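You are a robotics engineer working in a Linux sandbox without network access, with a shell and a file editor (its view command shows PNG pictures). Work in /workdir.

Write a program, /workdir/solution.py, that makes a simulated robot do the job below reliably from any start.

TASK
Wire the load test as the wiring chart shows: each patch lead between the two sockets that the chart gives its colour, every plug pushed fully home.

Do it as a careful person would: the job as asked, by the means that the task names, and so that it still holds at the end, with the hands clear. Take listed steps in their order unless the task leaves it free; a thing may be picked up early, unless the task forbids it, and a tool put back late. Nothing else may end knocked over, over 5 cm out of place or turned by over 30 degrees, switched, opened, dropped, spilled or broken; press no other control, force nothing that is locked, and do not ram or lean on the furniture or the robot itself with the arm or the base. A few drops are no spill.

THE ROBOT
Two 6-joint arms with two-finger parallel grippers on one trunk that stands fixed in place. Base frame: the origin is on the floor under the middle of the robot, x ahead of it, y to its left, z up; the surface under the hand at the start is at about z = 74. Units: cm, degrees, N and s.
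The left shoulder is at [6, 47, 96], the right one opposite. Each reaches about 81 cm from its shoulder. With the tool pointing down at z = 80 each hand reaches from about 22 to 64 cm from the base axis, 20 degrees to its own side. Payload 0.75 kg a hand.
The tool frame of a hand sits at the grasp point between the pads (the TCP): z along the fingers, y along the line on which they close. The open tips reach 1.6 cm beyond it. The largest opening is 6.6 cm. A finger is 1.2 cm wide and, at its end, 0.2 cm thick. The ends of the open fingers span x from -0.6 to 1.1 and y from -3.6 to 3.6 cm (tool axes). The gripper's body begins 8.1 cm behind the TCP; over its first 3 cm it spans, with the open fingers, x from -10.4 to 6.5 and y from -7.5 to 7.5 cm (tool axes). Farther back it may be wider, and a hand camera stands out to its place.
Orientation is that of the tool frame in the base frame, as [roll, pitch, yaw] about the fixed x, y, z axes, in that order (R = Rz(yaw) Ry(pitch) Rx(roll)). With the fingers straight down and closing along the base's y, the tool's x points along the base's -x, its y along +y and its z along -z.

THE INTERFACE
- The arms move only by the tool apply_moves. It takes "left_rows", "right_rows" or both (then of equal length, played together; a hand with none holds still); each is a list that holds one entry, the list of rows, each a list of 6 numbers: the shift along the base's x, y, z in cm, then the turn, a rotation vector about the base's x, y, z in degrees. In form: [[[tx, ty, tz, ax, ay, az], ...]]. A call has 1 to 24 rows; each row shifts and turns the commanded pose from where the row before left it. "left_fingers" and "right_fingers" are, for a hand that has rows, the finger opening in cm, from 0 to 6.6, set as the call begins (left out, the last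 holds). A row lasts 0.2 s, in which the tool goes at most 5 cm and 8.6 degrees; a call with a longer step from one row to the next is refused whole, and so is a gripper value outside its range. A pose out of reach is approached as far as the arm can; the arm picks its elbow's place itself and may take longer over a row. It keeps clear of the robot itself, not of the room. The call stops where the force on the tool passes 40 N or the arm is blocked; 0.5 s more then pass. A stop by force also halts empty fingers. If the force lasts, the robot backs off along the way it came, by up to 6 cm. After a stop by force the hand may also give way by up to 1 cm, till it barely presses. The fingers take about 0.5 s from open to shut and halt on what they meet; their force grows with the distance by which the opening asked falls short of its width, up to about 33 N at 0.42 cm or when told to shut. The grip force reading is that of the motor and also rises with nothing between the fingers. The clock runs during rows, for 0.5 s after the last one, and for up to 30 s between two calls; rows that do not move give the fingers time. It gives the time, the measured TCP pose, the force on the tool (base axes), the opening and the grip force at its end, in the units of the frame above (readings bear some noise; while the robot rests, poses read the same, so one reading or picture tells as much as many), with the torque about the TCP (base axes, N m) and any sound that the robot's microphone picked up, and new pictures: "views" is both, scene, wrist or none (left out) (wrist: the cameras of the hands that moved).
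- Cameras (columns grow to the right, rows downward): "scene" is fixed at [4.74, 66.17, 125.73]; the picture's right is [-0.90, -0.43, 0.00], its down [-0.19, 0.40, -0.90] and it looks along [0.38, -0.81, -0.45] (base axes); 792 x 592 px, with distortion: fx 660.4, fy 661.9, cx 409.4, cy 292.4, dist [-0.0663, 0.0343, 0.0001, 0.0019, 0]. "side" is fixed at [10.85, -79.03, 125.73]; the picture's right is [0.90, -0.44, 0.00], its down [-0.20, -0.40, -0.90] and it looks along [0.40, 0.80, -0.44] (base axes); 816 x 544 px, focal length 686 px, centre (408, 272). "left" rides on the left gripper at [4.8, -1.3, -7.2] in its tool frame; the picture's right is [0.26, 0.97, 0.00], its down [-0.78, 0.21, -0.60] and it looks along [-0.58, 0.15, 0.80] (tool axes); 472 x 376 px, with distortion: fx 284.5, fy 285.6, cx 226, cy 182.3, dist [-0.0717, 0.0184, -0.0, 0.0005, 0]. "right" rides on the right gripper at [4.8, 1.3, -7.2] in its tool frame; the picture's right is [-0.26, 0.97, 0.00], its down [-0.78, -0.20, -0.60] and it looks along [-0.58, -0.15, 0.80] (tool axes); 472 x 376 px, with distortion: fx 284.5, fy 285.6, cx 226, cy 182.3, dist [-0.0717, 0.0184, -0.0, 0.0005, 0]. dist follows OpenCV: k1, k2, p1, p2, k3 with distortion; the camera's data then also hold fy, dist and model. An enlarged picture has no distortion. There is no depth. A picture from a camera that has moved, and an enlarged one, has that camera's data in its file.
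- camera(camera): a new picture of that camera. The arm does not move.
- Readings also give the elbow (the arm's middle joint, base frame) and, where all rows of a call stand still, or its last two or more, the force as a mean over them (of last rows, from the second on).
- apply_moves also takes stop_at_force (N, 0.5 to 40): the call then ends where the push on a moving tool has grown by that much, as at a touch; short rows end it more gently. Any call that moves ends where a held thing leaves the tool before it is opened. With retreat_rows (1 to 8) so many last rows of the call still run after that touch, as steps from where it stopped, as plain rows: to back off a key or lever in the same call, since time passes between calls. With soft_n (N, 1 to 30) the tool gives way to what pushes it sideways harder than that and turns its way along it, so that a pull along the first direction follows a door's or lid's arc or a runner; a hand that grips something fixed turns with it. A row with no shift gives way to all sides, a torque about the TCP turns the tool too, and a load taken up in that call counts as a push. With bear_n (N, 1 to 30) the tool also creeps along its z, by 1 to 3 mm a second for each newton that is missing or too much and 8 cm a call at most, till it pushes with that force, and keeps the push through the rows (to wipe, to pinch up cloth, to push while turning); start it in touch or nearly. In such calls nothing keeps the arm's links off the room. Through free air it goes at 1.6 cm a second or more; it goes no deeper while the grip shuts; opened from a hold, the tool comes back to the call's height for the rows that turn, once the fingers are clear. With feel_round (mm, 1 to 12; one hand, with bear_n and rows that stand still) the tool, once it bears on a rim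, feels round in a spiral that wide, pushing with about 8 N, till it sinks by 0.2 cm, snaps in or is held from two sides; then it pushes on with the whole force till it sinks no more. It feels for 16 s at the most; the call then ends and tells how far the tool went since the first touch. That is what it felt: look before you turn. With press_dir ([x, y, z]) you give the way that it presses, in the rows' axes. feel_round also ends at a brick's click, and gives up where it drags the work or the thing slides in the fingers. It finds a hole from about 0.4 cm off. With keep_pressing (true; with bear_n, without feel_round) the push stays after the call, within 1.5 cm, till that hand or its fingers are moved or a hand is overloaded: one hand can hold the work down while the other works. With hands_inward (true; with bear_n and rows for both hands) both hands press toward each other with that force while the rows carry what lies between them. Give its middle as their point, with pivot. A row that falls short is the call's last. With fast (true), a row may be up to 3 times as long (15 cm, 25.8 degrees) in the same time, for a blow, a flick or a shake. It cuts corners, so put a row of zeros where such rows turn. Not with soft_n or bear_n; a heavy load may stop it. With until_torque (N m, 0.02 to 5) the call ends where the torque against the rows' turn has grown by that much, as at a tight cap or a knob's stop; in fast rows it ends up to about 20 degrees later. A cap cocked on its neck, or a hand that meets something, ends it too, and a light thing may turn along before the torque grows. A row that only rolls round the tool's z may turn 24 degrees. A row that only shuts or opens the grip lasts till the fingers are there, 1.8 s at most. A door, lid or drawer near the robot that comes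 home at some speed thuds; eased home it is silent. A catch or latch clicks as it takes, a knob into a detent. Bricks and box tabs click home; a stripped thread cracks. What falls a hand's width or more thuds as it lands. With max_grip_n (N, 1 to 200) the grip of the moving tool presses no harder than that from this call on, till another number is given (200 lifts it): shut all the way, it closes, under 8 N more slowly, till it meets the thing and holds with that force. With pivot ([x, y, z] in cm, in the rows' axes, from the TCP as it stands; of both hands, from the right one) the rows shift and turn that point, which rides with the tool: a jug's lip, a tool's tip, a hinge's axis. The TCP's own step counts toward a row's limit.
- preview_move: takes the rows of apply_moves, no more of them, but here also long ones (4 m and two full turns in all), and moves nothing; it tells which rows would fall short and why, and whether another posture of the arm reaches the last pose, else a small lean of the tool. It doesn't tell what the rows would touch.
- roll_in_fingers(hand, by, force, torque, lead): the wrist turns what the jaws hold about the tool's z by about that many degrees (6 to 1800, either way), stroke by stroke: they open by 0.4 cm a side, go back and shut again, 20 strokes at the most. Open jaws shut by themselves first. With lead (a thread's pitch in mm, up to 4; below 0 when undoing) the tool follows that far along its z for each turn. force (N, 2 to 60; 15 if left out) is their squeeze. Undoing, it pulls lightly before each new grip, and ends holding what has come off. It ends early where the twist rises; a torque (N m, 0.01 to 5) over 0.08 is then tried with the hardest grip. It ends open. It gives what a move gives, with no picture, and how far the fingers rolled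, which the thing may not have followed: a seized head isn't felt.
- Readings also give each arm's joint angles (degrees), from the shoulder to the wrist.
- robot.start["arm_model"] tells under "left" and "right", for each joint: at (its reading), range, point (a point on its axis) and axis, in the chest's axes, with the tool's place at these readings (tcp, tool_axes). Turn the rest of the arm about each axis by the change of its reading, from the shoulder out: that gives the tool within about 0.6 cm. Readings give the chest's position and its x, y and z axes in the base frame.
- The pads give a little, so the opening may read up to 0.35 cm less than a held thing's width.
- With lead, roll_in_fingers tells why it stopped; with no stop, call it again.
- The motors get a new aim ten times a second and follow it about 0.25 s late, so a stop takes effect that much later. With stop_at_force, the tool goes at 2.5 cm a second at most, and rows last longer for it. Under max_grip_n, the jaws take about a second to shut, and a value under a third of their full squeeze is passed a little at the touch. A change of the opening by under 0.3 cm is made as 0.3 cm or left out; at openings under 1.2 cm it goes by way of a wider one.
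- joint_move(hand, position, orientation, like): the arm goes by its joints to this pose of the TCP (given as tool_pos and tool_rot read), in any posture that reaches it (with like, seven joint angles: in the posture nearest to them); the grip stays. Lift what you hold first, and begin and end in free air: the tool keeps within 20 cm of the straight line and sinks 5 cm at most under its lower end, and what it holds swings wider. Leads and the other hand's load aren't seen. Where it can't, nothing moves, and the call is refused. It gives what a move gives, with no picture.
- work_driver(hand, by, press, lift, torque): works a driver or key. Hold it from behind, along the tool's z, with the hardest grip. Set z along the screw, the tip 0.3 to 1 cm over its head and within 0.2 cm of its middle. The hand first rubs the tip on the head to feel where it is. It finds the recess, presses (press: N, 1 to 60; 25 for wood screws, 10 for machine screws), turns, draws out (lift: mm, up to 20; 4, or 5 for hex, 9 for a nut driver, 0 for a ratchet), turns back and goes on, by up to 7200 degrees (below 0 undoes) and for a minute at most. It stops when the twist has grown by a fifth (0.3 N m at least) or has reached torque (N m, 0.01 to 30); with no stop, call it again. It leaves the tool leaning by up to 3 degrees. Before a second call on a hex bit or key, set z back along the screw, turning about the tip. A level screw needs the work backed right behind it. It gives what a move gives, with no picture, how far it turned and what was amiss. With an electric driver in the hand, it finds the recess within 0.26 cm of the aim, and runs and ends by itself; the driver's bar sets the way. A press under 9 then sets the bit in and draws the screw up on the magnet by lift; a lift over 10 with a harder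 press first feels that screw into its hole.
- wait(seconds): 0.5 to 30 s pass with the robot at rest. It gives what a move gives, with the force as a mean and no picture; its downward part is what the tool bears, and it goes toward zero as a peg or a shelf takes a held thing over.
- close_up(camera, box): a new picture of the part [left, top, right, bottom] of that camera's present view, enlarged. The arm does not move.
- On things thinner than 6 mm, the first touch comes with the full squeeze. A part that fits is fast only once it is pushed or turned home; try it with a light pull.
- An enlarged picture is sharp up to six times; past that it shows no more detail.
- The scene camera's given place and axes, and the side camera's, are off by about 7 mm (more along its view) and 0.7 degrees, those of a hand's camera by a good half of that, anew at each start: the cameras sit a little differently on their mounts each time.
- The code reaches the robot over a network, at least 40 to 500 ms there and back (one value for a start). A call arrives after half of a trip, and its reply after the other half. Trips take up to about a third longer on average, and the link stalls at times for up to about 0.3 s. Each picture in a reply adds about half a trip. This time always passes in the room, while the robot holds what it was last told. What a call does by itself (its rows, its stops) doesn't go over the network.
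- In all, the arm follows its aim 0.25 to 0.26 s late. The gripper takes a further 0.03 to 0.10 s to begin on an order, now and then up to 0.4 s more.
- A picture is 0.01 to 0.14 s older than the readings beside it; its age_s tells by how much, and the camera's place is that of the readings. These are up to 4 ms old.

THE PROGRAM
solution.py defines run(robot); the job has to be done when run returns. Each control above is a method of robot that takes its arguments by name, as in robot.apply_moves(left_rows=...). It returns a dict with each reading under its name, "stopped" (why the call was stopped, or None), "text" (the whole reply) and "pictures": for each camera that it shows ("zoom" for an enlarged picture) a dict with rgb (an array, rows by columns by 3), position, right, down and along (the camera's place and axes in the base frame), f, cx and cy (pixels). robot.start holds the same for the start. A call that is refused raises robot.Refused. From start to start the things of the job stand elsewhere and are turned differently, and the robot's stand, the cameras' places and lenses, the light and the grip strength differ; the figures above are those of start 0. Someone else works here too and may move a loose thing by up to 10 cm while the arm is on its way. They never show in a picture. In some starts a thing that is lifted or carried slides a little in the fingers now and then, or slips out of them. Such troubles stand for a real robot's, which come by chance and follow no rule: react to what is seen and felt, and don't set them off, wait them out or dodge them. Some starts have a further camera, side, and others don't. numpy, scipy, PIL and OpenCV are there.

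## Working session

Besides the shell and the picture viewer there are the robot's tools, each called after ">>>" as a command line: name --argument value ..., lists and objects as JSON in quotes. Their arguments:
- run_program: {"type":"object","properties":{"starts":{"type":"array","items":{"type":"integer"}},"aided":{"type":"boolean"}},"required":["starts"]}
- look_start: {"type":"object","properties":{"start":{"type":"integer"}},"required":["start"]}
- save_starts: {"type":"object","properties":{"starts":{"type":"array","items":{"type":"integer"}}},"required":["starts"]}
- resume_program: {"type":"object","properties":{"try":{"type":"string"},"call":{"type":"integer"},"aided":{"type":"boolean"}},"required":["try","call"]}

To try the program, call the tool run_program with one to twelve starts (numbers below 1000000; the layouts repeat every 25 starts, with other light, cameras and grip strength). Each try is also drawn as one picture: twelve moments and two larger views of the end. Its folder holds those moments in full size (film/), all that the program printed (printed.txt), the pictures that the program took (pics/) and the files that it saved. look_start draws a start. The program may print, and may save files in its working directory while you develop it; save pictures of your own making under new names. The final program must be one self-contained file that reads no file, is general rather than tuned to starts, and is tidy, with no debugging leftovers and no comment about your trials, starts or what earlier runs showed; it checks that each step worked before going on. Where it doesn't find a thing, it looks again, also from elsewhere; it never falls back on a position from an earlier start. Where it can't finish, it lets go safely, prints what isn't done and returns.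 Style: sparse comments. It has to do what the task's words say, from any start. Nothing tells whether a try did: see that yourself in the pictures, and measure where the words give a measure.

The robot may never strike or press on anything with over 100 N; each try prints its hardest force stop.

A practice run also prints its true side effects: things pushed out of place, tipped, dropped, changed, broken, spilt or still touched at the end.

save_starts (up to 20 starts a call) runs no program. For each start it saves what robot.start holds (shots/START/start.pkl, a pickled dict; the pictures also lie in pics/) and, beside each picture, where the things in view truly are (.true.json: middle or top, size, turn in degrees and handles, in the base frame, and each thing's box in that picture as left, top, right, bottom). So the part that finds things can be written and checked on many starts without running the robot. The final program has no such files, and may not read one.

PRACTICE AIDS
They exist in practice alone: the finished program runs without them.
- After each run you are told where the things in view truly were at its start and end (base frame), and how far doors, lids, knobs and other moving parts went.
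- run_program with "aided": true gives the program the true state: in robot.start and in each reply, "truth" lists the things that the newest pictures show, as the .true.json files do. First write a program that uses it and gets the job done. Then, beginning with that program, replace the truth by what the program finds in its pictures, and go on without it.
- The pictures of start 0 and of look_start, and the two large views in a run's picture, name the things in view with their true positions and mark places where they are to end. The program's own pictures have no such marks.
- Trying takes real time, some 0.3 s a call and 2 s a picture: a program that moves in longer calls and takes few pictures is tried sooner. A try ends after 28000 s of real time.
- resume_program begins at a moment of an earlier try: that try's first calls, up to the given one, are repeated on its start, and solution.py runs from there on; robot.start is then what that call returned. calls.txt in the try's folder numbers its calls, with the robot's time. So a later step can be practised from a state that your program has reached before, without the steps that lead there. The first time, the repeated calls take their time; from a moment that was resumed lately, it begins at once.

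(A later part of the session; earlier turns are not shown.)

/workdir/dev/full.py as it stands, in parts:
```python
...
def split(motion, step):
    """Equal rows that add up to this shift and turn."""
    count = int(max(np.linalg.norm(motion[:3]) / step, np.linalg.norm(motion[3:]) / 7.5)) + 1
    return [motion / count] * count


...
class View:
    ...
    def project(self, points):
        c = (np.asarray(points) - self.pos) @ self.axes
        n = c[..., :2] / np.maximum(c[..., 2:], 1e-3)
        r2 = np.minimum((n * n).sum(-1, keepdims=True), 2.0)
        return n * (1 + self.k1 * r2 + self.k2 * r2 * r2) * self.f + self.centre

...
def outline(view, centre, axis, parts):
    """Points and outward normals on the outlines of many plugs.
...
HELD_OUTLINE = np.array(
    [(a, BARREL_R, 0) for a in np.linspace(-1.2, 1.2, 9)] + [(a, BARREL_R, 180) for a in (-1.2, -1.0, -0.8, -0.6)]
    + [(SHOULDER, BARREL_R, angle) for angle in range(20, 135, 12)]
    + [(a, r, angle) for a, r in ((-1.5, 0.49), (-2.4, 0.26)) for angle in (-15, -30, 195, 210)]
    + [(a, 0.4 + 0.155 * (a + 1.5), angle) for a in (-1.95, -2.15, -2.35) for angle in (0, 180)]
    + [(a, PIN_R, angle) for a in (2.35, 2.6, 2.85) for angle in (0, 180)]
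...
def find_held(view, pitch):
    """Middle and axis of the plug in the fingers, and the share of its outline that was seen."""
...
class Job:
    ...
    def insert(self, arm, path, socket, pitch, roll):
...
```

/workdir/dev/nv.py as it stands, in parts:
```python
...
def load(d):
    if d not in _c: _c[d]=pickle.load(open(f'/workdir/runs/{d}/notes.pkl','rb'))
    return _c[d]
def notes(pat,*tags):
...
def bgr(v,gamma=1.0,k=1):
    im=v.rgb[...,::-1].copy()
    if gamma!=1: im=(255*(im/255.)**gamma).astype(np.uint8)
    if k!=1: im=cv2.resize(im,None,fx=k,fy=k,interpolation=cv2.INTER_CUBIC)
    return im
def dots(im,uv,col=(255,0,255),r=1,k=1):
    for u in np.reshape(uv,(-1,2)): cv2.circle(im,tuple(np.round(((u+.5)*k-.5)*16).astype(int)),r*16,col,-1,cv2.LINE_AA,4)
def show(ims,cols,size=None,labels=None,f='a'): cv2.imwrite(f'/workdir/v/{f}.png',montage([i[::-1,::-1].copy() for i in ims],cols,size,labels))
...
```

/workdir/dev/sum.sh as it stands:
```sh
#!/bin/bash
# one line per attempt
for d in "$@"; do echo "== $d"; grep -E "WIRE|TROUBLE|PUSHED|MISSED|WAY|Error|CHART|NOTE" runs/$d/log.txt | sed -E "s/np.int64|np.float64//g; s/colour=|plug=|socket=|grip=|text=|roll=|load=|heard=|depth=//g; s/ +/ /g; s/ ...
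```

>>> run_program --starts '[1,2,3,4,5,7]' --aided true

```text
start 1: the program ran to its end; ended at 1049 s after 401 calls; force stops 0; side effects: none; picture: runs/017_start1/film.png
truly, at the start (base frame, cm): yellow patch lead middle [28.3, 24.6, 74.3]; yellow patch plug middle [39.5, 25.5, 74.6], turned -98.0 degrees; yellow patch plug middle [38.8, 20.7, 74.6], turned -98.0 degrees; red patch lead middle [33.2, 8.8, 74.4]; red patch plug middle [41.9, 15.7, 74.6], turned -67.0 degrees; red patch plug middle [44.1, 11.4, 74.6], turned -63.0 degrees; green patch lead middle [30.1, 8.3, 74.5]; green patch plug middle [41.4, 6.3, 74.6], turned -111.0 degrees; green patch plug middle [38.3, 0.8, 74.6], turned -124.0 degrees; black patch lead middle [35.7, -6.7, 74.3]; black patch plug middle [46.7, -4.9, 74.6], turned -93.0 degrees; black patch plug middle [46.4, -9.6, 74.6], turned -93.0 degrees; blue patch lead middle [32.0, -24.7, 74.3]; blue patch plug middle [42.2, -20.0, 74.6], turned -78.0 degrees; blue patch plug middle [43.2, -24.7, 74.6], turned -78.0 degrees; mains adapter box middle [39.1, -32.5, 76.0], turned -6.0 degrees
truly, at the end (base frame, cm): yellow patch lead middle [41.3, 12.6, 76.1]; yellow patch plug middle [50.9, 21.8, 78.0], turned -90.0 degrees; yellow patch plug middle [50.9, 3.6, 78.0], turned -90.0 degrees; red patch lead middle [40.6, 19.7, 76.0]; red patch plug middle [50.9, 26.2, 78.0], turned -90.0 degrees; red patch plug middle [50.9, 14.7, 78.0], turned -90.0 degrees; green patch lead middle [41.9, -9.1, 76.2]; green patch plug middle [50.8, -9.6, 78.0], turned -89.0 degrees; green patch plug middle [50.9, -16.0, 78.0], turned -90.0 degrees; black patch lead middle [40.3, -2.5, 75.1]; black patch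 plug middle [48.4, -8.2, 74.6], turned -137.0 degrees; black patch plug middle [50.9, -0.8, 78.0], turned -90.0 degrees; blue patch lead middle [40.8, -12.6, 76.3]; blue patch plug middle [50.9, -5.2, 78.0], turned -90.0 degrees; blue patch plug middle [50.9, -20.4, 78.0], turned -90.0 degrees; long thumb nut middle [34.1, 55.6, 79.6], turned -90.0 degrees
truly, parts that move: shipping carton left bottom flap turns from 90 (shut) to 0 (open) degrees: 0 at the start, 0 to 0 on the way, 0 at the end
9 {'black': 8.3} 401

start 2: the program ran to its end; ended at 738 s after 300 calls; force stops 0; side effects: none; picture: runs/017_start2/film.png
truly, at the start (base frame, cm): yellow patch lead middle [33.3, 24.7, 74.3]; yellow patch plug middle [43.7, 20.6, 74.6], turned -124.0 degrees; yellow patch plug middle [41.0, 16.6, 74.6], turned -124.0 degrees; red patch lead middle [35.8, 3.0, 74.3]; red patch plug middle [45.0, 9.4, 74.6], turned -68.0 degrees; red patch plug middle [46.8, 5.0, 74.6], turned -68.0 degrees; green patch lead middle [31.3, -5.3, 74.3]; green patch plug middle [41.5, -0.8, 74.6], turned -78.0 degrees; green patch plug middle [42.5, -5.5, 74.6], turned -78.0 degrees; black patch lead middle [36.0, -18.1, 74.3]; black patch plug middle [44.2, -10.6, 74.6], turned -63.0 degrees; black patch plug middle [46.6, -14.7, 74.6], turned -59.0 degrees; blue patch lead middle [32.3, -21.9, 74.4]; blue patch plug middle [43.3, -19.5, 74.6], turned -83.0 degrees; blue patch plug middle [43.2, -23.6, 74.6], turned -89.0 degrees; burnt power module middle [34.1, 39.0, 74.9], turned -84.0 degrees
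truly, at the end (base frame, cm): yellow patch lead middle [41.4, 8.9, 76.6]; yellow patch plug middle [50.9, 16.8, 78.0], turned -90.0 degrees; yellow patch plug middle [50.9, -1.4, 78.0], turned -91.0 degrees; red patch lead middle [41.1, 13.7, 76.2]; red patch plug middle [50.9, 21.2, 78.0], turned -90.0 degrees; red patch plug middle [50.9, 9.7, 78.0], turned -90.0 degrees; green patch lead middle [40.3, -18.3, 76.2]; green patch plug middle [50.9, -14.6, 78.0], turned -90.0 degrees; green patch plug middle [50.9, -21.0, 78.0], turned -90.0 degrees; black patch lead middle [40.4, -0.1, 76.3]; black patch plug middle [50.9, 5.3, 78.0], turned -90.0 degrees; black patch plug middle [50.9, -5.8, 78.0], turned -90.0 degrees; blue patch lead middle [37.7, -21.4, 75.3]; blue patch plug middle [45.0, -15.4, 74.6], turned -93.0 degrees; blue patch plug middle [50.9, -25.4, 78.0], turned -90.0 degrees; long thumb nut middle [34.1, 50.6, 79.6], turned -90.0 degrees
truly, parts that move: shipping carton left bottom flap turns from 90 (shut) to 0 (open) degrees: 0 at the start, 0 to 0 on the way, 0 at the end
9 {'blue': 7.799999999999999} 300

start 3: the program ran to its end; ended at 1103 s after 433 calls; force stops 4, the hardest at 50 N; side effects: none; picture: runs/017_start3/film.png
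truly, at the start (base frame, cm): yellow patch lead middle [28.9, 30.0, 74.3]; yellow patch plug middle [39.4, 33.6, 74.6], turned -84.0 degrees; yellow patch plug middle [40.0, 28.9, 74.6], turned -84.0 degrees; red patch lead middle [28.5, 19.2, 74.3]; red patch plug middle [39.4, 21.6, 74.6], turned -90.0 degrees; red patch plug middle [39.4, 16.8, 74.6], turned -90.0 degrees; green patch lead middle [38.4, 4.1, 74.4]; green patch plug middle [46.3, 11.8, 74.6], turned -58.0 degrees; green patch plug middle [48.9, 7.8, 74.6], turned -58.0 degrees; black patch lead middle [27.1, 5.0, 74.3]; black patch plug middle [38.0, 2.2, 74.6], turned -117.0 degrees; black patch plug middle [35.8, -2.1, 74.6], turned -117.0 degrees; blue patch lead middle [33.5, -19.7, 74.3]; blue patch plug middle [42.7, -13.3, 74.6], turned -68.0 degrees; blue patch plug middle [44.5, -17.7, 74.6], turned -68.0 degrees; burnt power module middle [34.1, 49.0, 74.9], turned -84.0 degrees
truly, at the end (base frame, cm): yellow patch lead middle [41.3, 17.8, 76.1]; yellow patch plug middle [50.9, 26.8, 78.0], turned -90.0 degrees; yellow patch plug middle [50.9, 8.6, 78.0], turned -90.0 degrees; red patch lead middle [43.2, 21.3, 76.6]; red patch plug middle [50.8, 31.2, 78.0], turned -90.0 degrees; red patch plug middle [50.9, 19.7, 78.0], turned -90.0 degrees; green patch lead middle [41.6, -9.6, 78.8]; green patch plug middle [50.9, -4.6, 78.0], turned -89.0 degrees; green patch plug middle [50.7, -11.0, 78.0], turned -90.0 degrees; black patch lead middle [40.5, 9.8, 76.1]; black patch plug middle [50.9, 15.3, 78.0], turned -90.0 degrees; black patch plug middle [50.9, 4.2, 78.0], turned -90.0 degrees; blue patch lead middle [41.1, -7.9, 76.5]; blue patch plug middle [50.9, -0.2, 78.0],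 turned -89.0 degrees; blue patch plug middle [50.9, -15.4, 78.0], turned -90.0 degrees; shipping carton left bottom flap middle [29.1, -43.5, 74.8], turned to 0.0 degrees (shut 90.0, open 0.0)
truly, parts that move: shipping carton left bottom flap turns from 90 (shut) to 0 (open) degrees: 0 at the start, 0 to 0 on the way, 0 at the end
10 {'green': 3.3, 'yellow': 1, 'blue': 1} 433

start 4: the program ran to its end; ended at 686 s after 265 calls; force stops 0; side effects: none; picture: runs/017_start4/film.png
truly, at the start (base frame, cm): yellow patch lead middle [30.3, 24.8, 74.3]; yellow patch plug middle [41.5, 24.0, 74.6], turned -107.0 degrees; yellow patch plug middle [40.1, 19.4, 74.6], turned -107.0 degrees; red patch lead middle [35.7, 6.1, 74.3]; red patch plug middle [46.6, 8.3, 74.6], turned -91.0 degrees; red patch plug middle [46.5, 3.5, 74.6], turned -91.0 degrees; green patch lead middle [39.6, -10.2, 74.3]; green patch plug middle [49.0, -11.4, 74.6], turned -88.0 degrees; green patch plug middle [49.2, -16.2, 74.6], turned -88.0 degrees; black patch lead middle [28.0, -17.9, 74.3]; black patch plug middle [37.0, -11.1, 74.6], turned -65.0 degrees; black patch plug middle [39.0, -15.5, 74.6], turned -65.0 degrees; blue patch lead middle [31.8, -24.7, 74.3]; blue patch plug middle [42.7, -22.0, 74.6], turned -89.0 degrees; blue patch plug middle [42.8, -26.8, 74.6], turned -89.0 degrees; mains adapter box middle [39.1, -37.5, 76.0], turned -6.0 degrees
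truly, at the end (base frame, cm): yellow patch lead middle [41.3, 8.7, 76.7]; yellow patch plug middle [50.9, 16.8, 78.0], turned -90.0 degrees; yellow patch plug middle [50.9, -1.4, 78.0], turned -91.0 degrees; red patch lead middle [41.2, 13.5, 76.2]; red patch plug middle [50.9, 21.2, 78.0], turned -90.0 degrees; red patch plug middle [50.9, 9.7, 78.0], turned -90.0 degrees; green patch lead middle [48.9, -11.8, 77.6]; green patch plug middle [50.9, -14.6, 78.0], turned -90.0 degrees; green patch plug middle [50.9, -20.9, 78.0], turned -92.0 degrees; black patch lead middle [40.4, -0.1, 76.3]; black patch plug middle [50.9, 5.3, 78.0], turned -89.0 degrees; black patch plug middle [50.9, -5.8, 78.0], turned -90.0 degrees; blue patch lead middle [40.7, -18.2, 76.2]; blue patch plug middle [50.7, -10.2, 78.0], turned -90.0 degrees; blue patch plug middle [50.9, -25.4, 78.0], turned -90.0 degrees; long thumb nut middle [34.1, 50.6, 79.6], turned -90.0 degrees
truly, parts that move: shipping carton left bottom flap turns from 90 (shut) to 0 (open) degrees: 0 at the start, 0 to 0 on the way, 0 at the end
10 {'blue': 1} 265

start 5: the program ran to its end; ended at 747 s after 309 calls; force stops 1, the hardest at 40 N; side effects: none; picture: runs/017_start5/film.png
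truly, at the start (base frame, cm): yellow patch lead middle [29.1, 14.7, 74.3]; yellow patch plug middle [38.0, 21.4, 74.6], turned -66.0 degrees; yellow patch plug middle [40.0, 17.1, 74.6], turned -66.0 degrees; red patch lead middle [35.5, 8.6, 74.3]; red patch plug middle [46.5, 10.5, 74.6], turned -93.0 degrees; red patch plug middle [46.2, 5.7, 74.6], turned -93.0 degrees; green patch lead middle [26.8, -0.4, 74.3]; green patch plug middle [37.9, -0.4, 74.6], turned -102.0 degrees; green patch plug middle [37.0, -5.2, 74.6], turned -104.0 degrees; black patch lead middle [37.0, -4.7, 74.3]; black patch plug middle [48.2, -4.0, 74.6], turned -99.0 degrees; black patch plug middle [47.4, -8.7, 74.6], turned -99.0 degrees; blue patch lead middle [31.5, -22.6, 74.3]; blue patch plug middle [41.7, -18.0, 74.6], turned -78.0 degrees; blue patch plug middle [42.7, -22.7, 74.6], turned -78.0 degrees; mains adapter box middle [39.1, -37.5, 76.0], turned -6.0 degrees
truly, at the end (base frame, cm): yellow patch lead middle [42.5, 8.5, 76.0]; yellow patch plug middle [50.9, 16.8, 78.0], turned -90.0 degrees; yellow patch plug middle [50.9, -1.4, 78.0], turned -90.0 degrees; red patch lead middle [41.4, 13.2, 76.4]; red patch plug middle [50.9, 21.2, 78.0], turned -90.0 degrees; red patch plug middle [50.9, 9.7, 78.0], turned -90.0 degrees; green patch lead middle [40.2, -18.0, 76.2]; green patch plug middle [50.9, -14.6, 78.0], turned -89.0 degrees; green patch plug middle [50.9, -21.0, 78.0], turned -90.0 degrees; black patch lead middle [40.5, -0.8, 76.1]; black patch plug middle [50.9, 5.3, 78.0], turned -90.0 degrees; black patch plug middle [50.9, -5.8, 78.0], turned -90.0 degrees; blue patch lead middle [41.0, -18.2, 75.9]; blue patch plug middle [50.9, -10.2, 78.0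], turned -90.0 degrees; blue patch plug middle [50.9, -25.4, 78.0], turned -90.0 degrees; long thumb nut middle [34.1, 50.6, 79.6], turned -90.0 degrees
10 {'black': 1} 309

start 7: the program ran to its end; ended at 624 s after 267 calls; force stops 0; side effects: none; picture: runs/017_start7/film.png
truly, at the start (base frame, cm): yellow patch lead middle [31.9, 27.2, 74.3]; yellow patch plug middle [42.6, 24.0, 74.6], turned -120.0 degrees; yellow patch plug middle [40.2, 19.8, 74.6], turned -120.0 degrees; red patch lead middle [26.4, 7.2, 74.3]; red patch plug middle [36.9, 10.9, 74.6], turned -83.0 degrees; red patch plug middle [37.5, 6.2, 74.6], turned -83.0 degrees; green patch lead middle [36.7, -2.0, 74.3]; green patch plug middle [44.7, 5.9, 74.6], turned -58.0 degrees; green patch plug middle [47.2, 1.9, 74.6], turned -58.0 degrees; black patch lead middle [29.4, -10.4, 74.3]; black patch plug middle [40.6, -10.7, 74.6], turned -104.0 degrees; black patch plug middle [39.5, -15.3, 74.6], turned -104.0 degrees; blue patch lead middle [29.2, -17.8, 74.3]; blue patch plug middle [39.9, -21.2, 74.6], turned -120.0 degrees; blue patch plug middle [37.5, -25.4, 74.6], turned -120.0 degrees; mains adapter box middle [39.1, -37.5, 76.0], turned -6.0 degrees
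truly, at the end (base frame, cm): yellow patch lead middle [41.2, 7.7, 76.6]; yellow patch plug middle [50.9, 16.8, 78.0], turned -90.0 degrees; yellow patch plug middle [50.9, -1.4, 78.0], turned -90.0 degrees; red patch lead middle [44.4, 14.6, 80.1]; red patch plug middle [50.9, 21.2, 78.0], turned -89.0 degrees; red patch plug middle [50.9, 9.7, 78.0], turned -90.0 degrees; green patch lead middle [40.3, -17.5, 76.2]; green patch plug middle [50.9, -14.6, 78.0], turned -90.0 degrees; green patch plug middle [50.9, -21.0, 78.0], turned -90.0 degrees; black patch lead middle [40.5, -0.3, 76.1]; black patch plug middle [50.9, 5.3, 78.0], turned -90.0 degrees; black patch plug middle [50.9, -5.8, 78.0], turned -90.0 degrees; blue patch lead middle [40.8, -17.8, 76.2]; blue patch plug middle [50.9, -10.2, 78.0], turned -90.0 degrees; blue patch plug middle [50.9, -25.4, 78.0], turned -90.0 degrees; long thumb nut middle [34.1, 50.6, 79.6], turned -90.0 degrees
truly, parts that move: shipping carton left bottom flap turns from 90 (shut) to 0 (open) degrees: 0 at the start, 0 to 0 on the way, 0 at the end
10 {} 267
```

```bash
cd /workdir; sed -i 's/WIRE|TROUBLE|PUSHED/WIRE|TROUBLE|INSPECT|PUSHED/; s/s\/^\[0-9\]+ PUSHED\/P\/;/s\/^[0-9]+ PUSHED\/P\/; s\/^[0-9]+ INSPECT ([0-9]) gap=(.*) clear=(.*)\/I\\1:\\2,\\3\/;/' dev/sum.sh; bash dev/sum.sh 017_start{1,2,3,4,5,7} | sed 's/ True/+/g; s/ False/-/g; s/\[25, 0, 0\] 0//' | cut -c1-230
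```

```text
== 017_start1
 14 chart ok
14 green [0.8 38.1 0.7 -33.8 ] 8 right [25, 5, 0] 0  P 20+
43 green [0.8 42.7 7.2 56.6 ] 7 right  way -4.0,1.3,1.3 P 20+
69 yellow [0.9 38.6 20.2 -8. ] 4 left [25, 0, 0] -5  P 18+
88 yellow [0.8 39.9 23.7 72.6 ] 1 left   miss -0.1 P 20+
115 red [0.8 37.6 4.8 74.6 ] 0 left [15, -5, 0] 0  P 18+
140 red [0.9 41.7 -5.5 -83.4 ] 2 left  way 0.5,1.3,1.3 miss -0.0 P 20+
181 black [0.5 45.6 -10.3 -38.2 ] 5 right [25, 0, 0] 10 way 3.0,1.3,1.3 !! something is in the way of the black plug
204 black [0.5 45.7 -10.6 -1.8 ] 5 right [25, 0, 0] 10 !! is not where it was
221 black [0.5 45.4 -10.9 -9.6 ] 5 right [25, 0, 0] 10 way -3.5,0.9,1.3 P 18+
250 black [0.7 48.0 -8.1 -46.4 ] None right [25, 5, 0] 0 way 1.0,1.3,0.9 !! something is in the way of the black plug
258 black [0.7 48.1 -8.0 -45.6 ] None right [25, 5, 0] 0 way 1.0,1.3,0.9 !! something is in the way of the black plug
266 blue [0.9 41.5 -20.6 11.4 ] 6 right  way 0.0,1.3,1.1 miss 0.3 miss -0.2 P 20- I6:0.6,0.9 P 20+
320 blue [0.9 42.6 -24.3 -57.6 ] 9 right  way 0.0,1.3,1.1 P 24- I9:0.4,0.9 P 18+
358 black [0.7 48.1 -8.1 -46.2 ] None right [25, 5, 0] 0 way 1.0,1.3,0.9 !! something is in the way of the black plug
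367 black [0.6 48. -8.1 -43. ] None right [25, 5, 0] 0 way 1.0,1.3,0.9 !! something is in the way of the black plug
375 black [0.6 48.0 -8.1 -42.8 ] None right [25, 5, 0] 0 way 1.0,1.3,0.9 !! something is in the way of the black plug
383 black [0.6 47.9 -8.0 -47. ] None right [25, 5, 0] 0 way 1.0,1.3,0.9 !! something is in the way of the black plug
391 black [0.6 47.8 -7.9 -46.8 ] None right [25, 5, 0] 0 way 1.0,1.3,0.9 !! something is in the way of the black plug
== 017_start2
 14 chart ok
14 green [0.8 42.2 -5.8 10.8 ] 8 right   P 18+
36 green [0.7 41.3 -2.1 64. ] 7 right  way 0.0,1.1,1.3 P 18+
54 yellow [0.8 43.6 20.8 -33. ] 1 left [20, 0, 0] 0  P 18+
75 yellow [0.8 49.1 13.6 2.4 ] 4 left [25, 0, 0] -20  P 18+
92 red [0.9 44.8 9.2 22.8 ] 0 left   miss 0.5 P 20+
112 red [0.9 49.1 4.0 -17. ] 2 left   P 18+
132 black [0.7 44.0 -11.1 26.4 ] 3 right [25, 0, 0] 20  P 20- I3:0.4,0.7 P 18+
165 black [0.7 45.9 -10.9 -41.6 ] 5 right   P 18+
183 blue [0.8 42.5 -23.5 -27.4 ] 9 right  way 0.0,1.3,1.1 P 18+
208 blue [0.5 44.7 -15.6 1.2 ] 6 right  !! is not where it was !! no blue plug is within reach
227 blue [0.5 44.8 -15.6 0. ] 6 right  !! is not where it was !! no blue plug is within reach
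246 blue [0.5 44.7 -15.7 -0.2 ] 6 right  !! is not where it was
259 blue [0.5 44.7 -15.6 0. ] 6 right  !! is not where it was
272 blue [0.5 44.6 -15.6 2.8 ] 6 right  !! is not where it was !! no blue plug is within reach
291 blue [0.5 44.7 -15.7 0.4 ] 6 right  !! is not where it was
== 017_start3
 15 chart ok
15 red [0.9 39.3 21.1 -1. ] 0 left   miss 0.5 P 24+
38 red [0.9 39.9 16.1 -61.6 ] 2 left   P 24+
60 green [0.8 48.8 6.7 30.4 ] None left [25, -5, 0] 0 
71 green [0.9 43.3 6.9 14.4 ] 8 right [25, 5, 0] 0 way 1.5,0.9,1.3 P 18+
96 green [0.8 42.9 6.7 56.6 ] 7 right   !! something is in the way of the green plug
104 green [0.8 42.9 6.7 56.6 ] 7 right   miss 0.0 miss 0.1 miss 0.3 miss 0.4 !! the pin does not find the hole
155 green [0.9 41.1 -4.5 15.4 ] 7 right   miss -0.1 miss 0.4 P 20- I7:1.3,0.4
194 green [0.8 49.9 -4.3 41.6 ] 7 right   !! something is in the way of the green plug
205 yellow [0.7 39.9 28.2 11.6 ] 4 left  way 1.0,1.3,1.3 !! the pin cannot be lined up
233 yellow [0.9 39.1 30.4 44. ] 1 left   P 20+
251 yellow [0.9 41.1 13.1 -51. ] 4 left  way 0.5,1.3,1.3 P 18+
268 black [0.9 33.1 -6.8 -74.8 ] 3 left   P 18+
287 black [0.9 31.2 -4.7 -104.6 ] 5 left [25, 0, 0] -5  P 18+
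308 blue [0.9 43.9 -18.4 20. ] 9 right   miss -0.2 miss -0.1 miss -0.0 P 20+
358 blue [0.6 48.1 -10.7 10. ] 6 right [25, 0, 0] 10 way -4.0,1.3,1.1 !! the plug sits badly in the fingers
375 blue [0.9 36.6 -9.4 45. ] 6 right [25, 0, 0] 10 way 0.0,1.1,1.3 P 18+
394 green [0.9 29.5 -2.6 84. ] 7 right  !! is not where it was
395 green [0.9 30.5 -0.4 80.6 ] 7 right  way 0.0,1.1,1.3 miss 0.0 P 14+ I0:0.0,0.9 I1:-0.0,0.9 I2:-0.0,0.9 I3:-0.1,0.7 I4:-0.0,0.9 I5:-0.1,0.7 I6:-0.0,0.9 I7:-0.0,0.8 I8:0.1,0.9 I9:-0.0,0.9
== 017_start4
 14 chart ok
14 yellow [0.9 39.9 19.5 -17.6 ] 4 left [25, 0, 0] -20  miss 0.0 P 20+
48 yellow [0.9 41.2 16.8 59. ] 1 left   P 18+
64 red [0.9 46.1 8.2 -1.4 ] 0 left   miss 0.5 P 20+
85 red [0.9 50.6 1.8 -16. ] 2 left [25, -5, 0] 0 way -0.5,1.3,1.3 P 18+
103 black [0.9 36.6 -11.5 24.6 ] 3 right [25, 0, 0] 20 way -1.0,1.3,1.3 P 18+
125 black [0.9 38.9 -15.4 -52.6 ] 5 right   P 18+
142 green [0.9 48.5 -16.4 1.6 ] 8 right   miss 0.5 P 20+
163 green [0.9 48.8 -12.1 30.2 ] 7 right   P 20+
184 blue [0.9 42.1 -27.0 0.4 ] 9 right  way 0.0,1.3,1.1 miss 0.5 P 20+
204 blue [0.8 46.5 -19.4 16.6 ] 6 right  way -3.0,1.3,1.3 !! the pin cannot be lined up
230 blue [0.9 39.5 -10.5 43. ] 6 right  way 0.0,1.1,1.3 P 24- I6:0.1,0.9 I0:-0.0,0.9 I1:-0.0,0.9 I2:-0.0,0.9 I3:-0.0,0.7 I4:-0.0,0.9 I5:0.3,0.7 I6:0.1,0.9 I7:-0.0,0.8 I8:-0.0,0.8 I9:-0.0,0.9
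== 017_start5
 14 chart ok
14 blue [0.9 42.1 -23.1 11.4 ] 9 right  way 0.0,1.3,1.1 P 20+
39 blue [0.9 42.5 -16.6 43.4 ] 6 right [20, 0, 0] 0 way 0.0,1.1,1.3 P 18+
56 green [0.9 36.7 -5.1 -16. ] 8 right  way 0.0,1.3,0.9 miss 0.4 miss 0.1 P 18+
101 green [0.9 37.0 -0.3 77.6 ] 7 right  way 0.0,1.1,1.3 P 18+
120 yellow [0.9 39.9 16.3 23.6 ] 4 left [25, 0, 0] -20  P 20+
141 yellow [0.9 38.3 18.9 73.8 ] 1 left   P 18+
158 red [0.8 46.2 10.1 -3.4 ] 0 left   miss 0.5 P 24+
180 red [0.8 49.1 3.9 -13.6 ] 2 left   miss 0.1 miss 0.5 P 20+
208 black [0.8 47.0 -8.9 -4. ] 5 right   P 20+
234 black [0.7 48.5 -3.4 -9.6 ] 3 left [25, -5, 0] -5 way -3.5,1.3,1.3 !! the plug sits badly in the fingers
252 black [0.6 43.0 7.3 50.4 ] 3 left [25, -5, 0] -5 way -0.5,1.3,1.3 miss 0.1 miss 0.1 P 24+ I0:-0.0,0.8 I1:-0.0,0.8 I2:-0.1,0.8 I3:-0.1,0.6 I4:-0.0,0.9 I5:-0.1,0.6 I6:-0.0,0.8 I7:-0.0,0.8 I8:-0.0,0.8 I9:-0.1,0.8
== 017_start7
 14 chart ok
14 red [0.9 36.3 11.0 8.6 ] 0 left   P 20+
35 red [0.9 38.1 5.8 -67.4 ] 2 left   P 18+
55 black [0.8 40.2 -10.1 -13.2 ] 3 left [25, -10, 0] 0  P 18+
75 black [0.9 39.4 -14.0 -68.4 ] 5 right   P 18+
92 blue [0.9 37.3 -24.7 -29.6 ] 9 right  way 0.0,1.3,1.1 P 20+
113 blue [0.8 45.0 -17.2 32.6 ] 6 right  way 0.0,1.1,1.3 P 18+
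132 green [0.8 46.7 1.6 32.6 ] 8 right   P 20+
158 green [0.7 45.4 2.0 41.6 ] 7 right   P 18+
176 yellow [0.8 39.5 20.3 -28. ] 4 left [20, 0, 0] -20 way -1.0,1.3,1.3 P 20- I4:0.4,0.9 P 18+
216 yellow [0.8 40.7 17.9 65. ] 1 left  way 2.5,1.3,1.3 miss -0.0 P 20+ I0:-0.0,0.8 I1:-0.0,0.8 I2:-0.0,0.8 I3:-0.1,0.7 I4:-0.0,0.8 I5:-0.1,0.7 I6:-0.1,0.8 I7:-0.1,0.8 I8:-0.0,0.8 I9:-0.1,0.8
```

```bash
cd /workdir; cat > /tmp/push3.py <<'E'
import sys; sys.path.insert(0,'/workdir/dev')
from nv import *
SY=np.array([21.2,16.8,9.7,5.3,-1.4,-5.8,-10.2,-14.6,-21.0,-25.4])
for p in sorted(glob.glob('/workdir/runs/'+sys.argv[1]+'/notes.pkl')):
    d=p.split('/')[-2]; N=load(d); C=pickle.load(open(f'/workdir/runs/{d}/calls.pkl','rb'))
    last=None
    for i,n in enumerate(N):
        if n['tag']=='aim': last=n
        if n['tag'] in('pushed','missed') and last is not None:
            if n['tag']=='missed' and N[i+1]['tag']=='pushed': continue
            if n['tag']=='pushed' and n['heard'] and n['load']<=int(sys.argv[2]): last=None; continue
            a=last['view'].arm; h=a.name
            hole=np.array([51.6,SY[last['socket']]+5*round((n['sockets'][:,1]-SY).mean()/5),78])
            t=min((t for t in last['truth'] if 'plug' in t['name']),key=lambda t:np.linalg.norm(np.array(t['centre'])-hole+[3,0,0]))
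            c=np.array(t['centre'])-hole
            p0=np.array(a.reading[0]); s=''
            for k in range(last['n'],n['n']):
                r=C[k][2]
                if h+'_tool_pos' not in r: continue
                F=r.get(h+'_mean force',r[h+'_ft_force'])
                dp=np.array(r[h+'_tool_pos'])-p0
                if k==last['n']: d1=dp[1:]
                s+=' %.2f/%d'%(dp[0]+c[0]+51.6-49.3,-F[0])+('!' if r['stopped'] else '')
            print(d[9:],n['n'],h[0],'s%d'%last['socket'],'pe %.2f xe %.2f'%(a.panel_error,-c[0]-2.3-last['miss'][0]),'est',-last['miss'][1:],'true',c[1:],int(t['yaw']+90),t['tilt'],'d1',d1,'miss' if n['tag']=='missed' else 'OK' if n['heard'] else 'NO',s)
            last=None
E
python3 /tmp/push3.py '017*' 18 | sed 's/  */ /g'; python3 - <<'E'
import sys; sys.path.insert(0,'/workdir/dev')
from nv import *
SY=np.array([21.2,16.8,9.7,5.3,-1.4,-5.8,-10.2,-14.6,-21.0,-25.4]); o=[]
for n in notes('017*','inspect'):
    hole=np.array([51.6,SY[n['socket']]+5*round((n['sockets'][:,1]-SY).mean()/5),78])
    t=min((t for t in n['truth'] if 'plug' in t['name']),key=lambda t:np.linalg.norm(np.array(t['centre'])-hole+[.7,0,0]))
    o.append((round(50.9-t['centre'][0],1),round(float(n['gap']),2)))
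print(sorted(o))
E
```

```text
1 39 r s8 pe 0.20 xe 0.16 est [0.05 0.04] true [0. 0.] 1 90 d1 [-0.07 -0.04] OK 0.41/8 0.52/8 0.81/8 1.07/12 1.17/18 1.44/17 1.66/19
1 63 r s7 pe 0.43 xe -0.12 est [-0. 0.] true [ 0. -0.1] 1 90 d1 [ 0.03 -0.08] OK 0.50/10 0.92/7 1.02/17 1.07/19 1.24/20 1.79/21
1 101 l s1 pe 0.24 xe -0.29 est [ 0.04 -0.05] true [ 0.1 -0.2] -1 91 d1 [-0.25 -0.27] miss 0.03/18 0.04/22
1 112 l s1 pe 0.10 xe -0.06 est [0.01 0.18] true [0. 0.] -1 91 d1 [-0.01 -0.06] OK 0.49/6 0.65/8 0.89/9 1.02/11 1.09/17 1.58/16
1 153 l s2 pe 0.08 xe -0.08 est [-0.11 -0.08] true [-0.1 -0.2] 0 92 d1 [-0.29 -0.21] miss -0.04/13 -0.03/18
1 168 l s2 pe -0.01 xe 0.07 est [-0.09 0.08] true [-0.1 0. ] -1 91 d1 [ 0.07 -0.04] OK 0.49/7 0.75/7 1.03/13 1.17/16 1.44/15 1.64/20
1 281 r s6 pe 0.61 xe -0.49 est [0.13 0.21] true [-0. -0.1] 2 92 d1 [-0.03 -0.26] miss 0.48/13 0.54/15
1 291 r s6 pe 0.82 xe -0.63 est [0.09 0.27] true [-0. -0.2] 0 91 d1 [ 0.41 -0.31] miss 0.01/17 0.04/20
1 305 r s6 pe 0.61 xe -0.39 est [0.06 0.16] true [-0. -0.2] 0 91 d1 [ 0.08 -0.03] NO 0.10/15 0.82/11 0.85/18 0.91/20 0.96/26 0.98/28 0.95/2!
1 345 r s9 pe 0.61 xe -0.37 est [0.18 0.1 ] true [ 0.1 -0.2] 1 91 d1 [-0.06 -0.02] NO 0.50/13 0.85/6 0.94/13 0.96/16 0.99/20 1.05/22 1.10/22 1.15/24 1.24/24
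2 108 l s0 pe 0.31 xe -0.14 est [-0.1 0. ] true [-0.1 -0.2] -1 92 d1 [-0.02 -0.07] OK 0.43/10 0.53/11 0.92/10 0.92/15 0.92/18 0.96/23 1.63/18
2 147 r s3 pe 0.37 xe 0.07 est [-0.05 0.2 ] true [0. 0.2] 0 89 d1 [ 0.05 -0.1 ] NO 0.33/10 0.77/11 0.94/23 0.98/22 1.13/2!
3 34 l s0 pe 0.20 xe -0.14 est [ 0.04 -0.05] true [ 0. -0.2] 1 90 d1 [-0.08 -0.24] OK 0.11/17 0.52/12 0.87/7 0.96/15 1.01/18 1.03/25 1.18/20 1.25/24 1.73/26
3 57 l s2 pe 0.20 xe -0.14 est [-0.08 0.1 ] true [-0.1 0. ] 0 89 d1 [ 0.03 -0.03] OK 0.59/9 0.92/9 1.05/13 1.10/17 1.18/18 1.25/22 1.31/23 1.74/20
3 117 r s7 pe 0.34 xe -0.19 est [0.08 0.02] true [ 0. -0.1] 1 89 d1 [ 0.1 -0.24] miss 0.03/19 0.04/21
3 126 r s7 pe 0.31 xe -0.07 est [0.04 0.19] true [0. 0.1] 0 97 d1 [ 0.28 -0.1 ] miss 0.05/17 0.05/19
3 135 r s7 pe 0.37 xe -0.05 est [0.08 0.1 ] true [0. 0.1] -1 104 d1 [ 0.24 -0.14] miss 0.13/16 0.14/19
3 147 r s7 pe 0.57 xe -0.02 est [-0.03 0.17] true [0. 0.2] -2 114 d1 [ 0.09 -0.01] miss 0.16/15 0.20/16
3 166 r s7 pe 0.78 xe -0.63 est [0.1 0.36] true [ 0. -0.1] -1 88 d1 [ 0.41 -0.18] miss 0.04/13 0.05/20
3 175 r s7 pe 0.59 xe -0.40 est [-0.01 0.4 ] true [-0.1 0. ] -3 88 d1 [ 0.25 -0.14] miss 0.12/12 0.52/20
3 188 r s7 pe 0.80 xe -0.07 est [0.11 0.15] true [-0.1 0.1] 33 129 d1 [-0.15 -0.08] NO 0.46/12 0.59/13 1.04/14 1.90/22 1.86/2!
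3 247 l s1 pe 0.20 xe -0.13 est [0.04 0.14] true [0. 0.] 1 90 d1 [-0.05 -0.06] OK 0.71/9 0.95/9 1.07/14 1.21/20 1.64/18
3 321 r s9 pe 0.80 xe -0.67 est [0.2 0.22] true [-0. -0.2] 1 89 d1 [ 0.27 -0.38] miss 0.04/19 0.06/20
3 330 r s9 pe 0.58 xe -0.52 est [0.11 0.2 ] true [-0. -0.1] 0 89 d1 [ 0.14 -0.21] miss 0.05/16 0.07/18
3 341 r s9 pe 0.41 xe -0.26 est [0.05 0.06] true [-0. -0.2] 1 90 d1 [ 0.29 -0.21] miss -0.01/15 0.00/20
3 354 r s9 pe 0.32 xe -0.25 est [0.04 0.22] true [-0. 0.1] 0 89 d1 [-0.04 -0.01] OK 0.58/11 0.97/10 1.14/14 1.29/19 1.37/22 1.77/20
3 406 r s7 pe 0.22 xe -0.10 est [0.07 0.1 ] true [0. 0.] 1 90 d1 [ 0.13 -0.08] miss 0.01/15 0.03/18
4 31 l s4 pe 0.20 xe -0.17 est [-0.13 0.06] true [-0.2 -0.1] 1 91 d1 [-0.4 -0.14] miss -0.04/11 -0.02/21
4 44 l s4 pe 0.14 xe -0.02 est [0.07 0.15] true [0. 0.1] 1 90 d1 [-0.11 -0.07] OK 0.51/12 0.91/8 1.03/18 1.12/17 1.21/24 1.61/23
4 81 l s0 pe 0.23 xe -0.22 est [-0.01 -0.06] true [ 0. -0.2] 0 90 d1 [-0.08 -0.2 ] OK 0.03/18 0.60/13 0.83/13 0.85/16 0.89/19 0.92/22 1.33/19 1.75/20
4 159 r s8 pe 0.42 xe -0.23 est [0.01 0. ] true [ 0. -0.2] 1 92 d1 [ 0.13 -0.1 ] OK 0.06/16 0.60/13 0.97/9 0.98/15 1.06/20 1.13/21 1.68/17
4 181 r s7 pe 0.35 xe -0.08 est [-0.01 0.19] true [-0.1 0.1] 1 91 d1 [-0.01 -0.11] OK 0.47/9 0.84/6 1.04/11 1.21/13 1.29/21 1.72/19
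4 200 r s9 pe 0.46 xe -0.29 est [0.06 0.04] true [ 0. -0.1] 0 90 d1 [-0.03 -0.12] OK 0.58/14 0.64/12 1.06/8 1.15/13 1.24/17 1.33/21 1.75/18
4 247 r s6 pe 0.42 xe -0.14 est [0.12 0.09] true [ 0.1 -0.1] 0 91 d1 [-0.13 0. ] NO 0.47/12 0.78/9 0.96/14 1.10/17 1.21/22 1.43/24 1.47/26 1.55/33
5 35 r s9 pe 0.20 xe 0.19 est [0.07 0.05] true [0.1 0.1] 0 91 d1 [-0.08 -0.08] OK 0.29/7 0.46/7 0.54/11 0.93/9 1.18/15 1.41/17 1.69/21
5 71 r s8 pe 0.54 xe -0.19 est [ 0.08 -0. ] true [ 0. -0.1] 1 91 d1 [ 0.01 -0.34] miss 0.12/14 0.48/16
5 81 r s8 pe 0.75 xe -0.33 est [-0.04 0.22] true [-0.1 0. ] 0 90 d1 [ 0.11 -0.09] miss 0.14/17 0.15/23
5 137 l s4 pe 0.20 xe -0.18 est [-0.05 0.03] true [-0.1 -0.1] 0 91 d1 [-0.24 -0.23] OK 0.08/16 0.55/15 0.58/18 1.10/18 1.27/26 1.69/27
5 176 l s0 pe 0.18 xe -0.08 est [-0.07 -0.01] true [-0.1 -0.1] 1 90 d1 [-0.16 -0.37] OK -0.05/15 0.47/15 0.89/8 0.92/15 1.00/19 1.05/23 1.12/27 1.16/26 1.62/24
5 192 l s2 pe 0.18 xe -0.01 est [ 0.1 -0. ] true [ 0.1 -0.1] 0 90 d1 [-0.27 -0.14] miss 0.04/15 0.06/19
5 205 l s2 pe 0.25 xe -0.04 est [-0.01 0.14] true [-0.1 0. ] 1 90 d1 [-0.01 -0.07] OK 0.35/5 0.40/9 0.94/7 1.04/16 1.07/17 1.13/15 1.44/19 1.63/19
5 230 r s5 pe 0.76 xe -0.31 est [0. 0.22] true [-0.1 0. ] 1 90 d1 [ 0. -0.02] OK 0.51/6 0.90/2 1.02/11 1.12/15 1.21/19 1.66/23
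5 268 l s3 pe 0.34 xe 0.06 est [-0.11 0.18] true [-0.2 0.2] 2 89 d1 [-0.35 -0.1 ] miss -0.11/15 -0.11/16
5 279 l s3 pe 0.39 xe -0.05 est [-0.06 0.2 ] true [-0.1 0.2] 2 88 d1 [-0.4 -0.14] miss -0.06/14 -0.03/14
5 294 l s3 pe 0.43 xe -0.13 est [-0.04 0.24] true [-0.1 0.2] 1 88 d1 [-0.02 -0.1 ] OK 0.48/8 0.56/11 0.84/14 0.96/20 0.97/21 1.06/20 1.11/21 1.63/17!
7 31 l s0 pe 0.20 xe -0.07 est [-0.05 0.12] true [0. 0.] -1 91 d1 [ 0.09 -0.04] OK 0.67/8 0.82/8 1.05/11 1.19/16 1.28/19 1.73/17
7 109 r s9 pe 0.40 xe -0.35 est [-0.03 0.19] true [ 0. -0.1] 0 91 d1 [0.07 0.01] OK 0.66/8 0.73/7 0.92/8 1.07/13 1.19/15 1.63/17
7 154 r s8 pe 0.36 xe -0.19 est [-0.09 0.2 ] true [-0.1 0.1] 0 90 d1 [ 0.11 -0.08] OK 0.49/9 0.81/7 1.02/10 1.16/14 1.23/21 1.66/14
7 199 l s4 pe 0.42 xe -0.18 est [0.13 0.02] true [ 0.1 -0.1] 0 90 d1 [-0.2 -0.07] NO 0.08/19 0.62/12 1.01/12 1.10/17 1.20/21 1.23/-3!
7 238 l s1 pe 0.42 xe -0.40 est [ 0.12 -0.01] true [ 0.2 -0.1] -2 91 d1 [-0.16 -0.28] miss 0.63/19 0.67/22
7 252 l s1 pe 0.30 xe -0.14 est [-0.04 -0.07] true [ 0. -0.2] -1 91 d1 [0.05 0.16] OK 0.78/7 1.02/14 1.20/17 1.34/22 1.72/20
[(0.0, -0.19), (0.0, -0.19), (0.0, -0.18), (0.0, -0.14), (0.0, -0.11), (0.0, -0.11), (0.0, -0.1), (0.0, -0.1), (0.0, -0.1), (0.0, -0.1), (0.0, -0.1), (0.0, -0.09), (0.0, -0.09), (0.0, -0.09), (0.0, -0.09), (0.0, -0.09), (0.0, -0.09), (0.0, -0.08), (0.0, -0.08), (0.0, -0.08), (0.0, -0.08), (0.0, -0.08), (0.0, -0.08), (0.0, -0.08), (0.0, -0.08), (0.0, -0.08), (0.0, -0.08), (0.0, -0.08), (0.0, -0.07), (0.0, -0.06), (0.0, -0.06), (0.0, -0.06), (0.0, -0.06), (0.0, -0.05), (0.0, -0.03), (0.0, -0.03), (0.0, 0.35), (0.1, 0.03), (0.2, 0.17), (0.2, 0.19), (0.2, 0.19), (0.5, 0.42), (0.5, 0.44), (0.5, 0.48), (0.6, 0.69), (1.2, 1.36)]
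```

```bash
cd /workdir; awk '$1>=104 && $1<=150' runs/017_start3/log.txt | grep -v SEARCH | cut -c1-130 | sed 's/socket=7 pitch=25//; s/q4,5.*t / /'; python3 - <<'E'
import sys; sys.path.insert(0,'/workdir/dev')
from nv import *
N=[n for n in notes('017_start3','aim','inspect','hover') if 104<=n['n']<=192]
N=N[:2]+N[2::3]+N[-1:]
ims=[]
for n in N:
    im=bgr(n['view'],.8)
    if n['tag']=='aim':
        c,a,s=find_held(n['view'],25); P,_=outline(n['view'],c[None],a[None],HELD_OUTLINE*[1,1,-1]+[0,0,180]); dots(im,n['view'].project(P[0]),r=2)
    ims.append(im)
show(ims,4,(400,320),[n['id'][3:]+n['tag'] for n in N])
E
```

```text
   104 r [28.82, 1.33, 104.07] [178.4, 2.9, -160.7] F [-4.65, -10.04, -4.02] w 6.58  267.4 
104 WIRE colour=green plug=[ 0.86 42.94  6.74 56.6 ] socket=7 right grip=[25, 0, 0] roll=0
   105 r [37.05, 4.66, 85.86] [178.9, 13.1, -164.4] F [-5.64, -9.93, -0.45] w 6.58  271.5 
105 EXAMINE  colour=green plug=[ 0.86 42.94  6.74 56.6 ] found=[array([ 1.  , 42.91,  6.69, 56.4 ])]
105 WAY along=0.00 left=1.30 right=1.30
   106 r [42.29, 6.91, 78.12] [176.4, 26.9, -126.2] F [0.43, 1.68, 2.29] w 2.58  274.8 
106 HOVER  colour=green plug=[ 1.   42.79  6.87 56.  ] miss=0.16
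   107 r [42.01, 6.65, 76.34] [176.1, 25.9, -126.3] F [-1.8, -1.9, -0.6] w 2.58  hand): the force on the to
   108 r [42.1, 6.52, 76.08] [176.5, 25.7, -126.3] F [-3.0, -4.0, 0.0] w 2.58  hand): the force on the tool 
   109 r [42.58, 7.29, 77.31] [176.3, 26.5, -126.3] F [-6.76, -9.07, 2.26] w 2.58  281.7 
109 SLID  colour=green plug=[ 1.   42.75  6.8  56.4 ] slide=0.65
   110 r [42.76, 7.4, 76.52] [176.4, 27.0, -126.5] F [-4.3, -4.6, 1.8] w 2.58  283.4 
   111 r [42.81, 7.41, 76.5] [176.6, 27.2, -126.3] F [-4.48, -5.9, 1.94] w 1.05  285.0 
111 GRIP right colour=green gap=0.00 press=0.90
   112 r [44.83, -3.8, 79.79] [178.9, 25.0, 178.6] F [-5.32, -6.53, 1.47] w 1.05  289.6 
113 AIM   miss=[ 3.89 -0.49 -0.37] axis=[-0.52  1.71] seen=0.90 size=1.05 share=0.84 ahead=-0.05
   114 r [47.75, -4.23, 79.52] [179.0, 23.5, 179.4] F [-6.35, -7.43, 1.35] w 1.05  295.4 
115 AIM   miss=[ 1.09 -0.08 -0.02] axis=[ 0.2  -0.57] seen=0.94 size=1.05 share=0.78 ahead=-0.07
   116 r [48.68, -4.13, 79.28] [179.5, 22.6, 179.8] F [-19.26, -12.77, 4.14] w 1.05  302.9 
   117 r [48.69, -4.15, 79.26] [179.5, 22.6, 179.8] F [-21.4, -10.51, 3.62] w 1.05  304.8 
117 MISSED depth=0.06
   118 r [48.56, -4.36, 78.55] [179.4, 22.9, 179.8] F [5.48, 6.74, -2.19] w 1.05  306.9 
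   119 r [47.08, -4.41, 79.25] [179.3, 23.3, 179.8] F [7.3, 8.62, -3.18] w 1.05  308.6 
120 AIM   miss=[1.71 0.21 0.13] axis=[-1.17  2.49] seen=0.50 size=1.04 share=0.60 ahead=-0.04
   121 r [47.89, -4.07, 79.94] [178.6, 21.0, -179.5] F [-6.65, -7.63, 1.46] w 1.05  314.1 
122 AIM   miss=[ 0.97 -0.25 -0.5 ] axis=[0.43 1.67] seen=0.58 size=1.04 share=0.56 ahead=-0.00
   123 r [47.91, -4.24, 79.65] [178.9, 19.3, -179.9] F [-6.55, -7.82, 1.36] w 1.05  319.8 
124 AIM   miss=[ 0.97 -0.04 -0.19] axis=[0.02 1.16] seen=0.62 size=1.05 share=0.68 ahead=0.04
   125 r [48.86, -3.96, 79.55] [178.9, 18.9, -179.6] F [-17.07, -9.91, 2.81] w 1.05  327.0 
   126 r [48.86, -3.97, 79.55] [179.0, 18.8, -179.6] F [-19.43, -8.0, 2.51] w 1.05  328.9 
126 MISSED depth=0.19
   127 r [48.88, -4.42, 78.78] [179.1, 19.4, 179.9] F [5.68, 6.1, -1.56] w 1.05  330.9 
   128 r [47.17, -4.46, 79.13] [179.4, 19.2, -179.6] F [7.51, 8.41, -2.89] w 1.05  332.6 
129 AIM   miss=[1.78 0.27 0.51] axis=[-1.47 -2.29] seen=0.48 size=1.05 share=0.62 ahead=0.03
   130 r [47.9, -4.01, 80.15] [178.7, 21.7, -178.5] F [-6.84, -7.67, 1.23] w 1.05  338.1 
131 AIM   miss=[ 0.97 -0.3  -0.78] axis=[0.63 1.81] seen=0.52 size=1.05 share=0.51 ahead=0.02
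   132 r [47.82, -4.21, 79.65] [178.6, 19.8, -179.3] F [-6.57, -7.36, 1.39] w 1.05  344.0 
133 AIM   miss=[ 1.05 -0.08 -0.1 ] axis=[0.29 0.83] seen=0.60 size=1.06 share=0.66 ahead=0.10
   134 r [48.95, -3.97, 79.51] [179.0, 19.2, -178.7] F [-16.11, -8.79, 3.39] w 1.05  350.9 
   135 r [48.96, -3.98, 79.47] [179.0, 19.3, -179.1] F [-19.26, -7.94, 3.55] w 1.05  352.8 
135 MISSED depth=0.31
   136 r [49.03, -3.98, 79.22] [179.1, 19.4, -178.8] F [-15.24, -1.93, 1.44] w 1.05  356.1 
   137 r [48.92, -4.63, 78.39] [179.5, 19.1, -179.4] F [4.73, 5.85, -2.86] w 1.05  358.4 
   138 r [47.23, -4.36, 79.01] [179.3, 19.4, -179.0] F [8.13, 8.86, -2.89] w 1.05  360.1 
139 AIM   miss=[1.65 0.21 0.32] axis=[-0.9   8.81] seen=0.50 size=1.08 share=0.73 ahead=0.36
   140 r [48.06, -3.87, 80.46] [178.6, 11.1, -178.1] F [-8.01, -8.64, 1.07] w 1.05  366.1 
141 AIM   miss=[ 1.19 -0.37 -0.96] axis=[0.14 2.28] seen=0.56 size=1.07 share=0.65 ahead=0.34
   142 r [48.24, -4.22, 79.86] [178.5, 9.1, -178.5] F [-8.77, -8.52, 0.85] w 1.05  372.3 
143 AIM   miss=[ 1.21  0.03 -0.14] axis=[-1.02 -6.53] seen=0.54 size=1.09 share=0.62 ahead=0.18
   144 r [48.12, -4.27, 79.71] [178.6, 15.5, -177.5] F [-7.47, -7.75, 1.36] w 1.05  377.9 
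145 AIM   miss=[ 1.02  0.03 -0.17] axis=[-0.1   1.36] seen=0.54 size=1.08 share=0.46 ahead=0.24
   146 r [49.28, -4.18, 79.7] [178.8, 15.1, -177.1] F [-15.08, -9.14, 1.21] w 1.05  384.7 
   147 r [49.32, -4.18, 79.69] [178.9, 15.0, -177.2] F [-16.98, -6.86, 1.91] w 1.05  386.6 
147 MISSED depth=0.46
   148 r [49.44, -4.2, 79.45] [179.0, 15.1, -177.3] F [-15.44, -2.68, 0.38] w 1.05  389.9 
   149 r [49.39, -4.65, 78.7] [179.2, 15.0, -177.8] F [7.54, 7.85, -2.58] w 1.05  392.1 
   150 r [47.48, -4.25, 79.3] [179.0, 15.2, -177.0] F [8.48, 9.29, -2.93] w 1.05  393.6 
```

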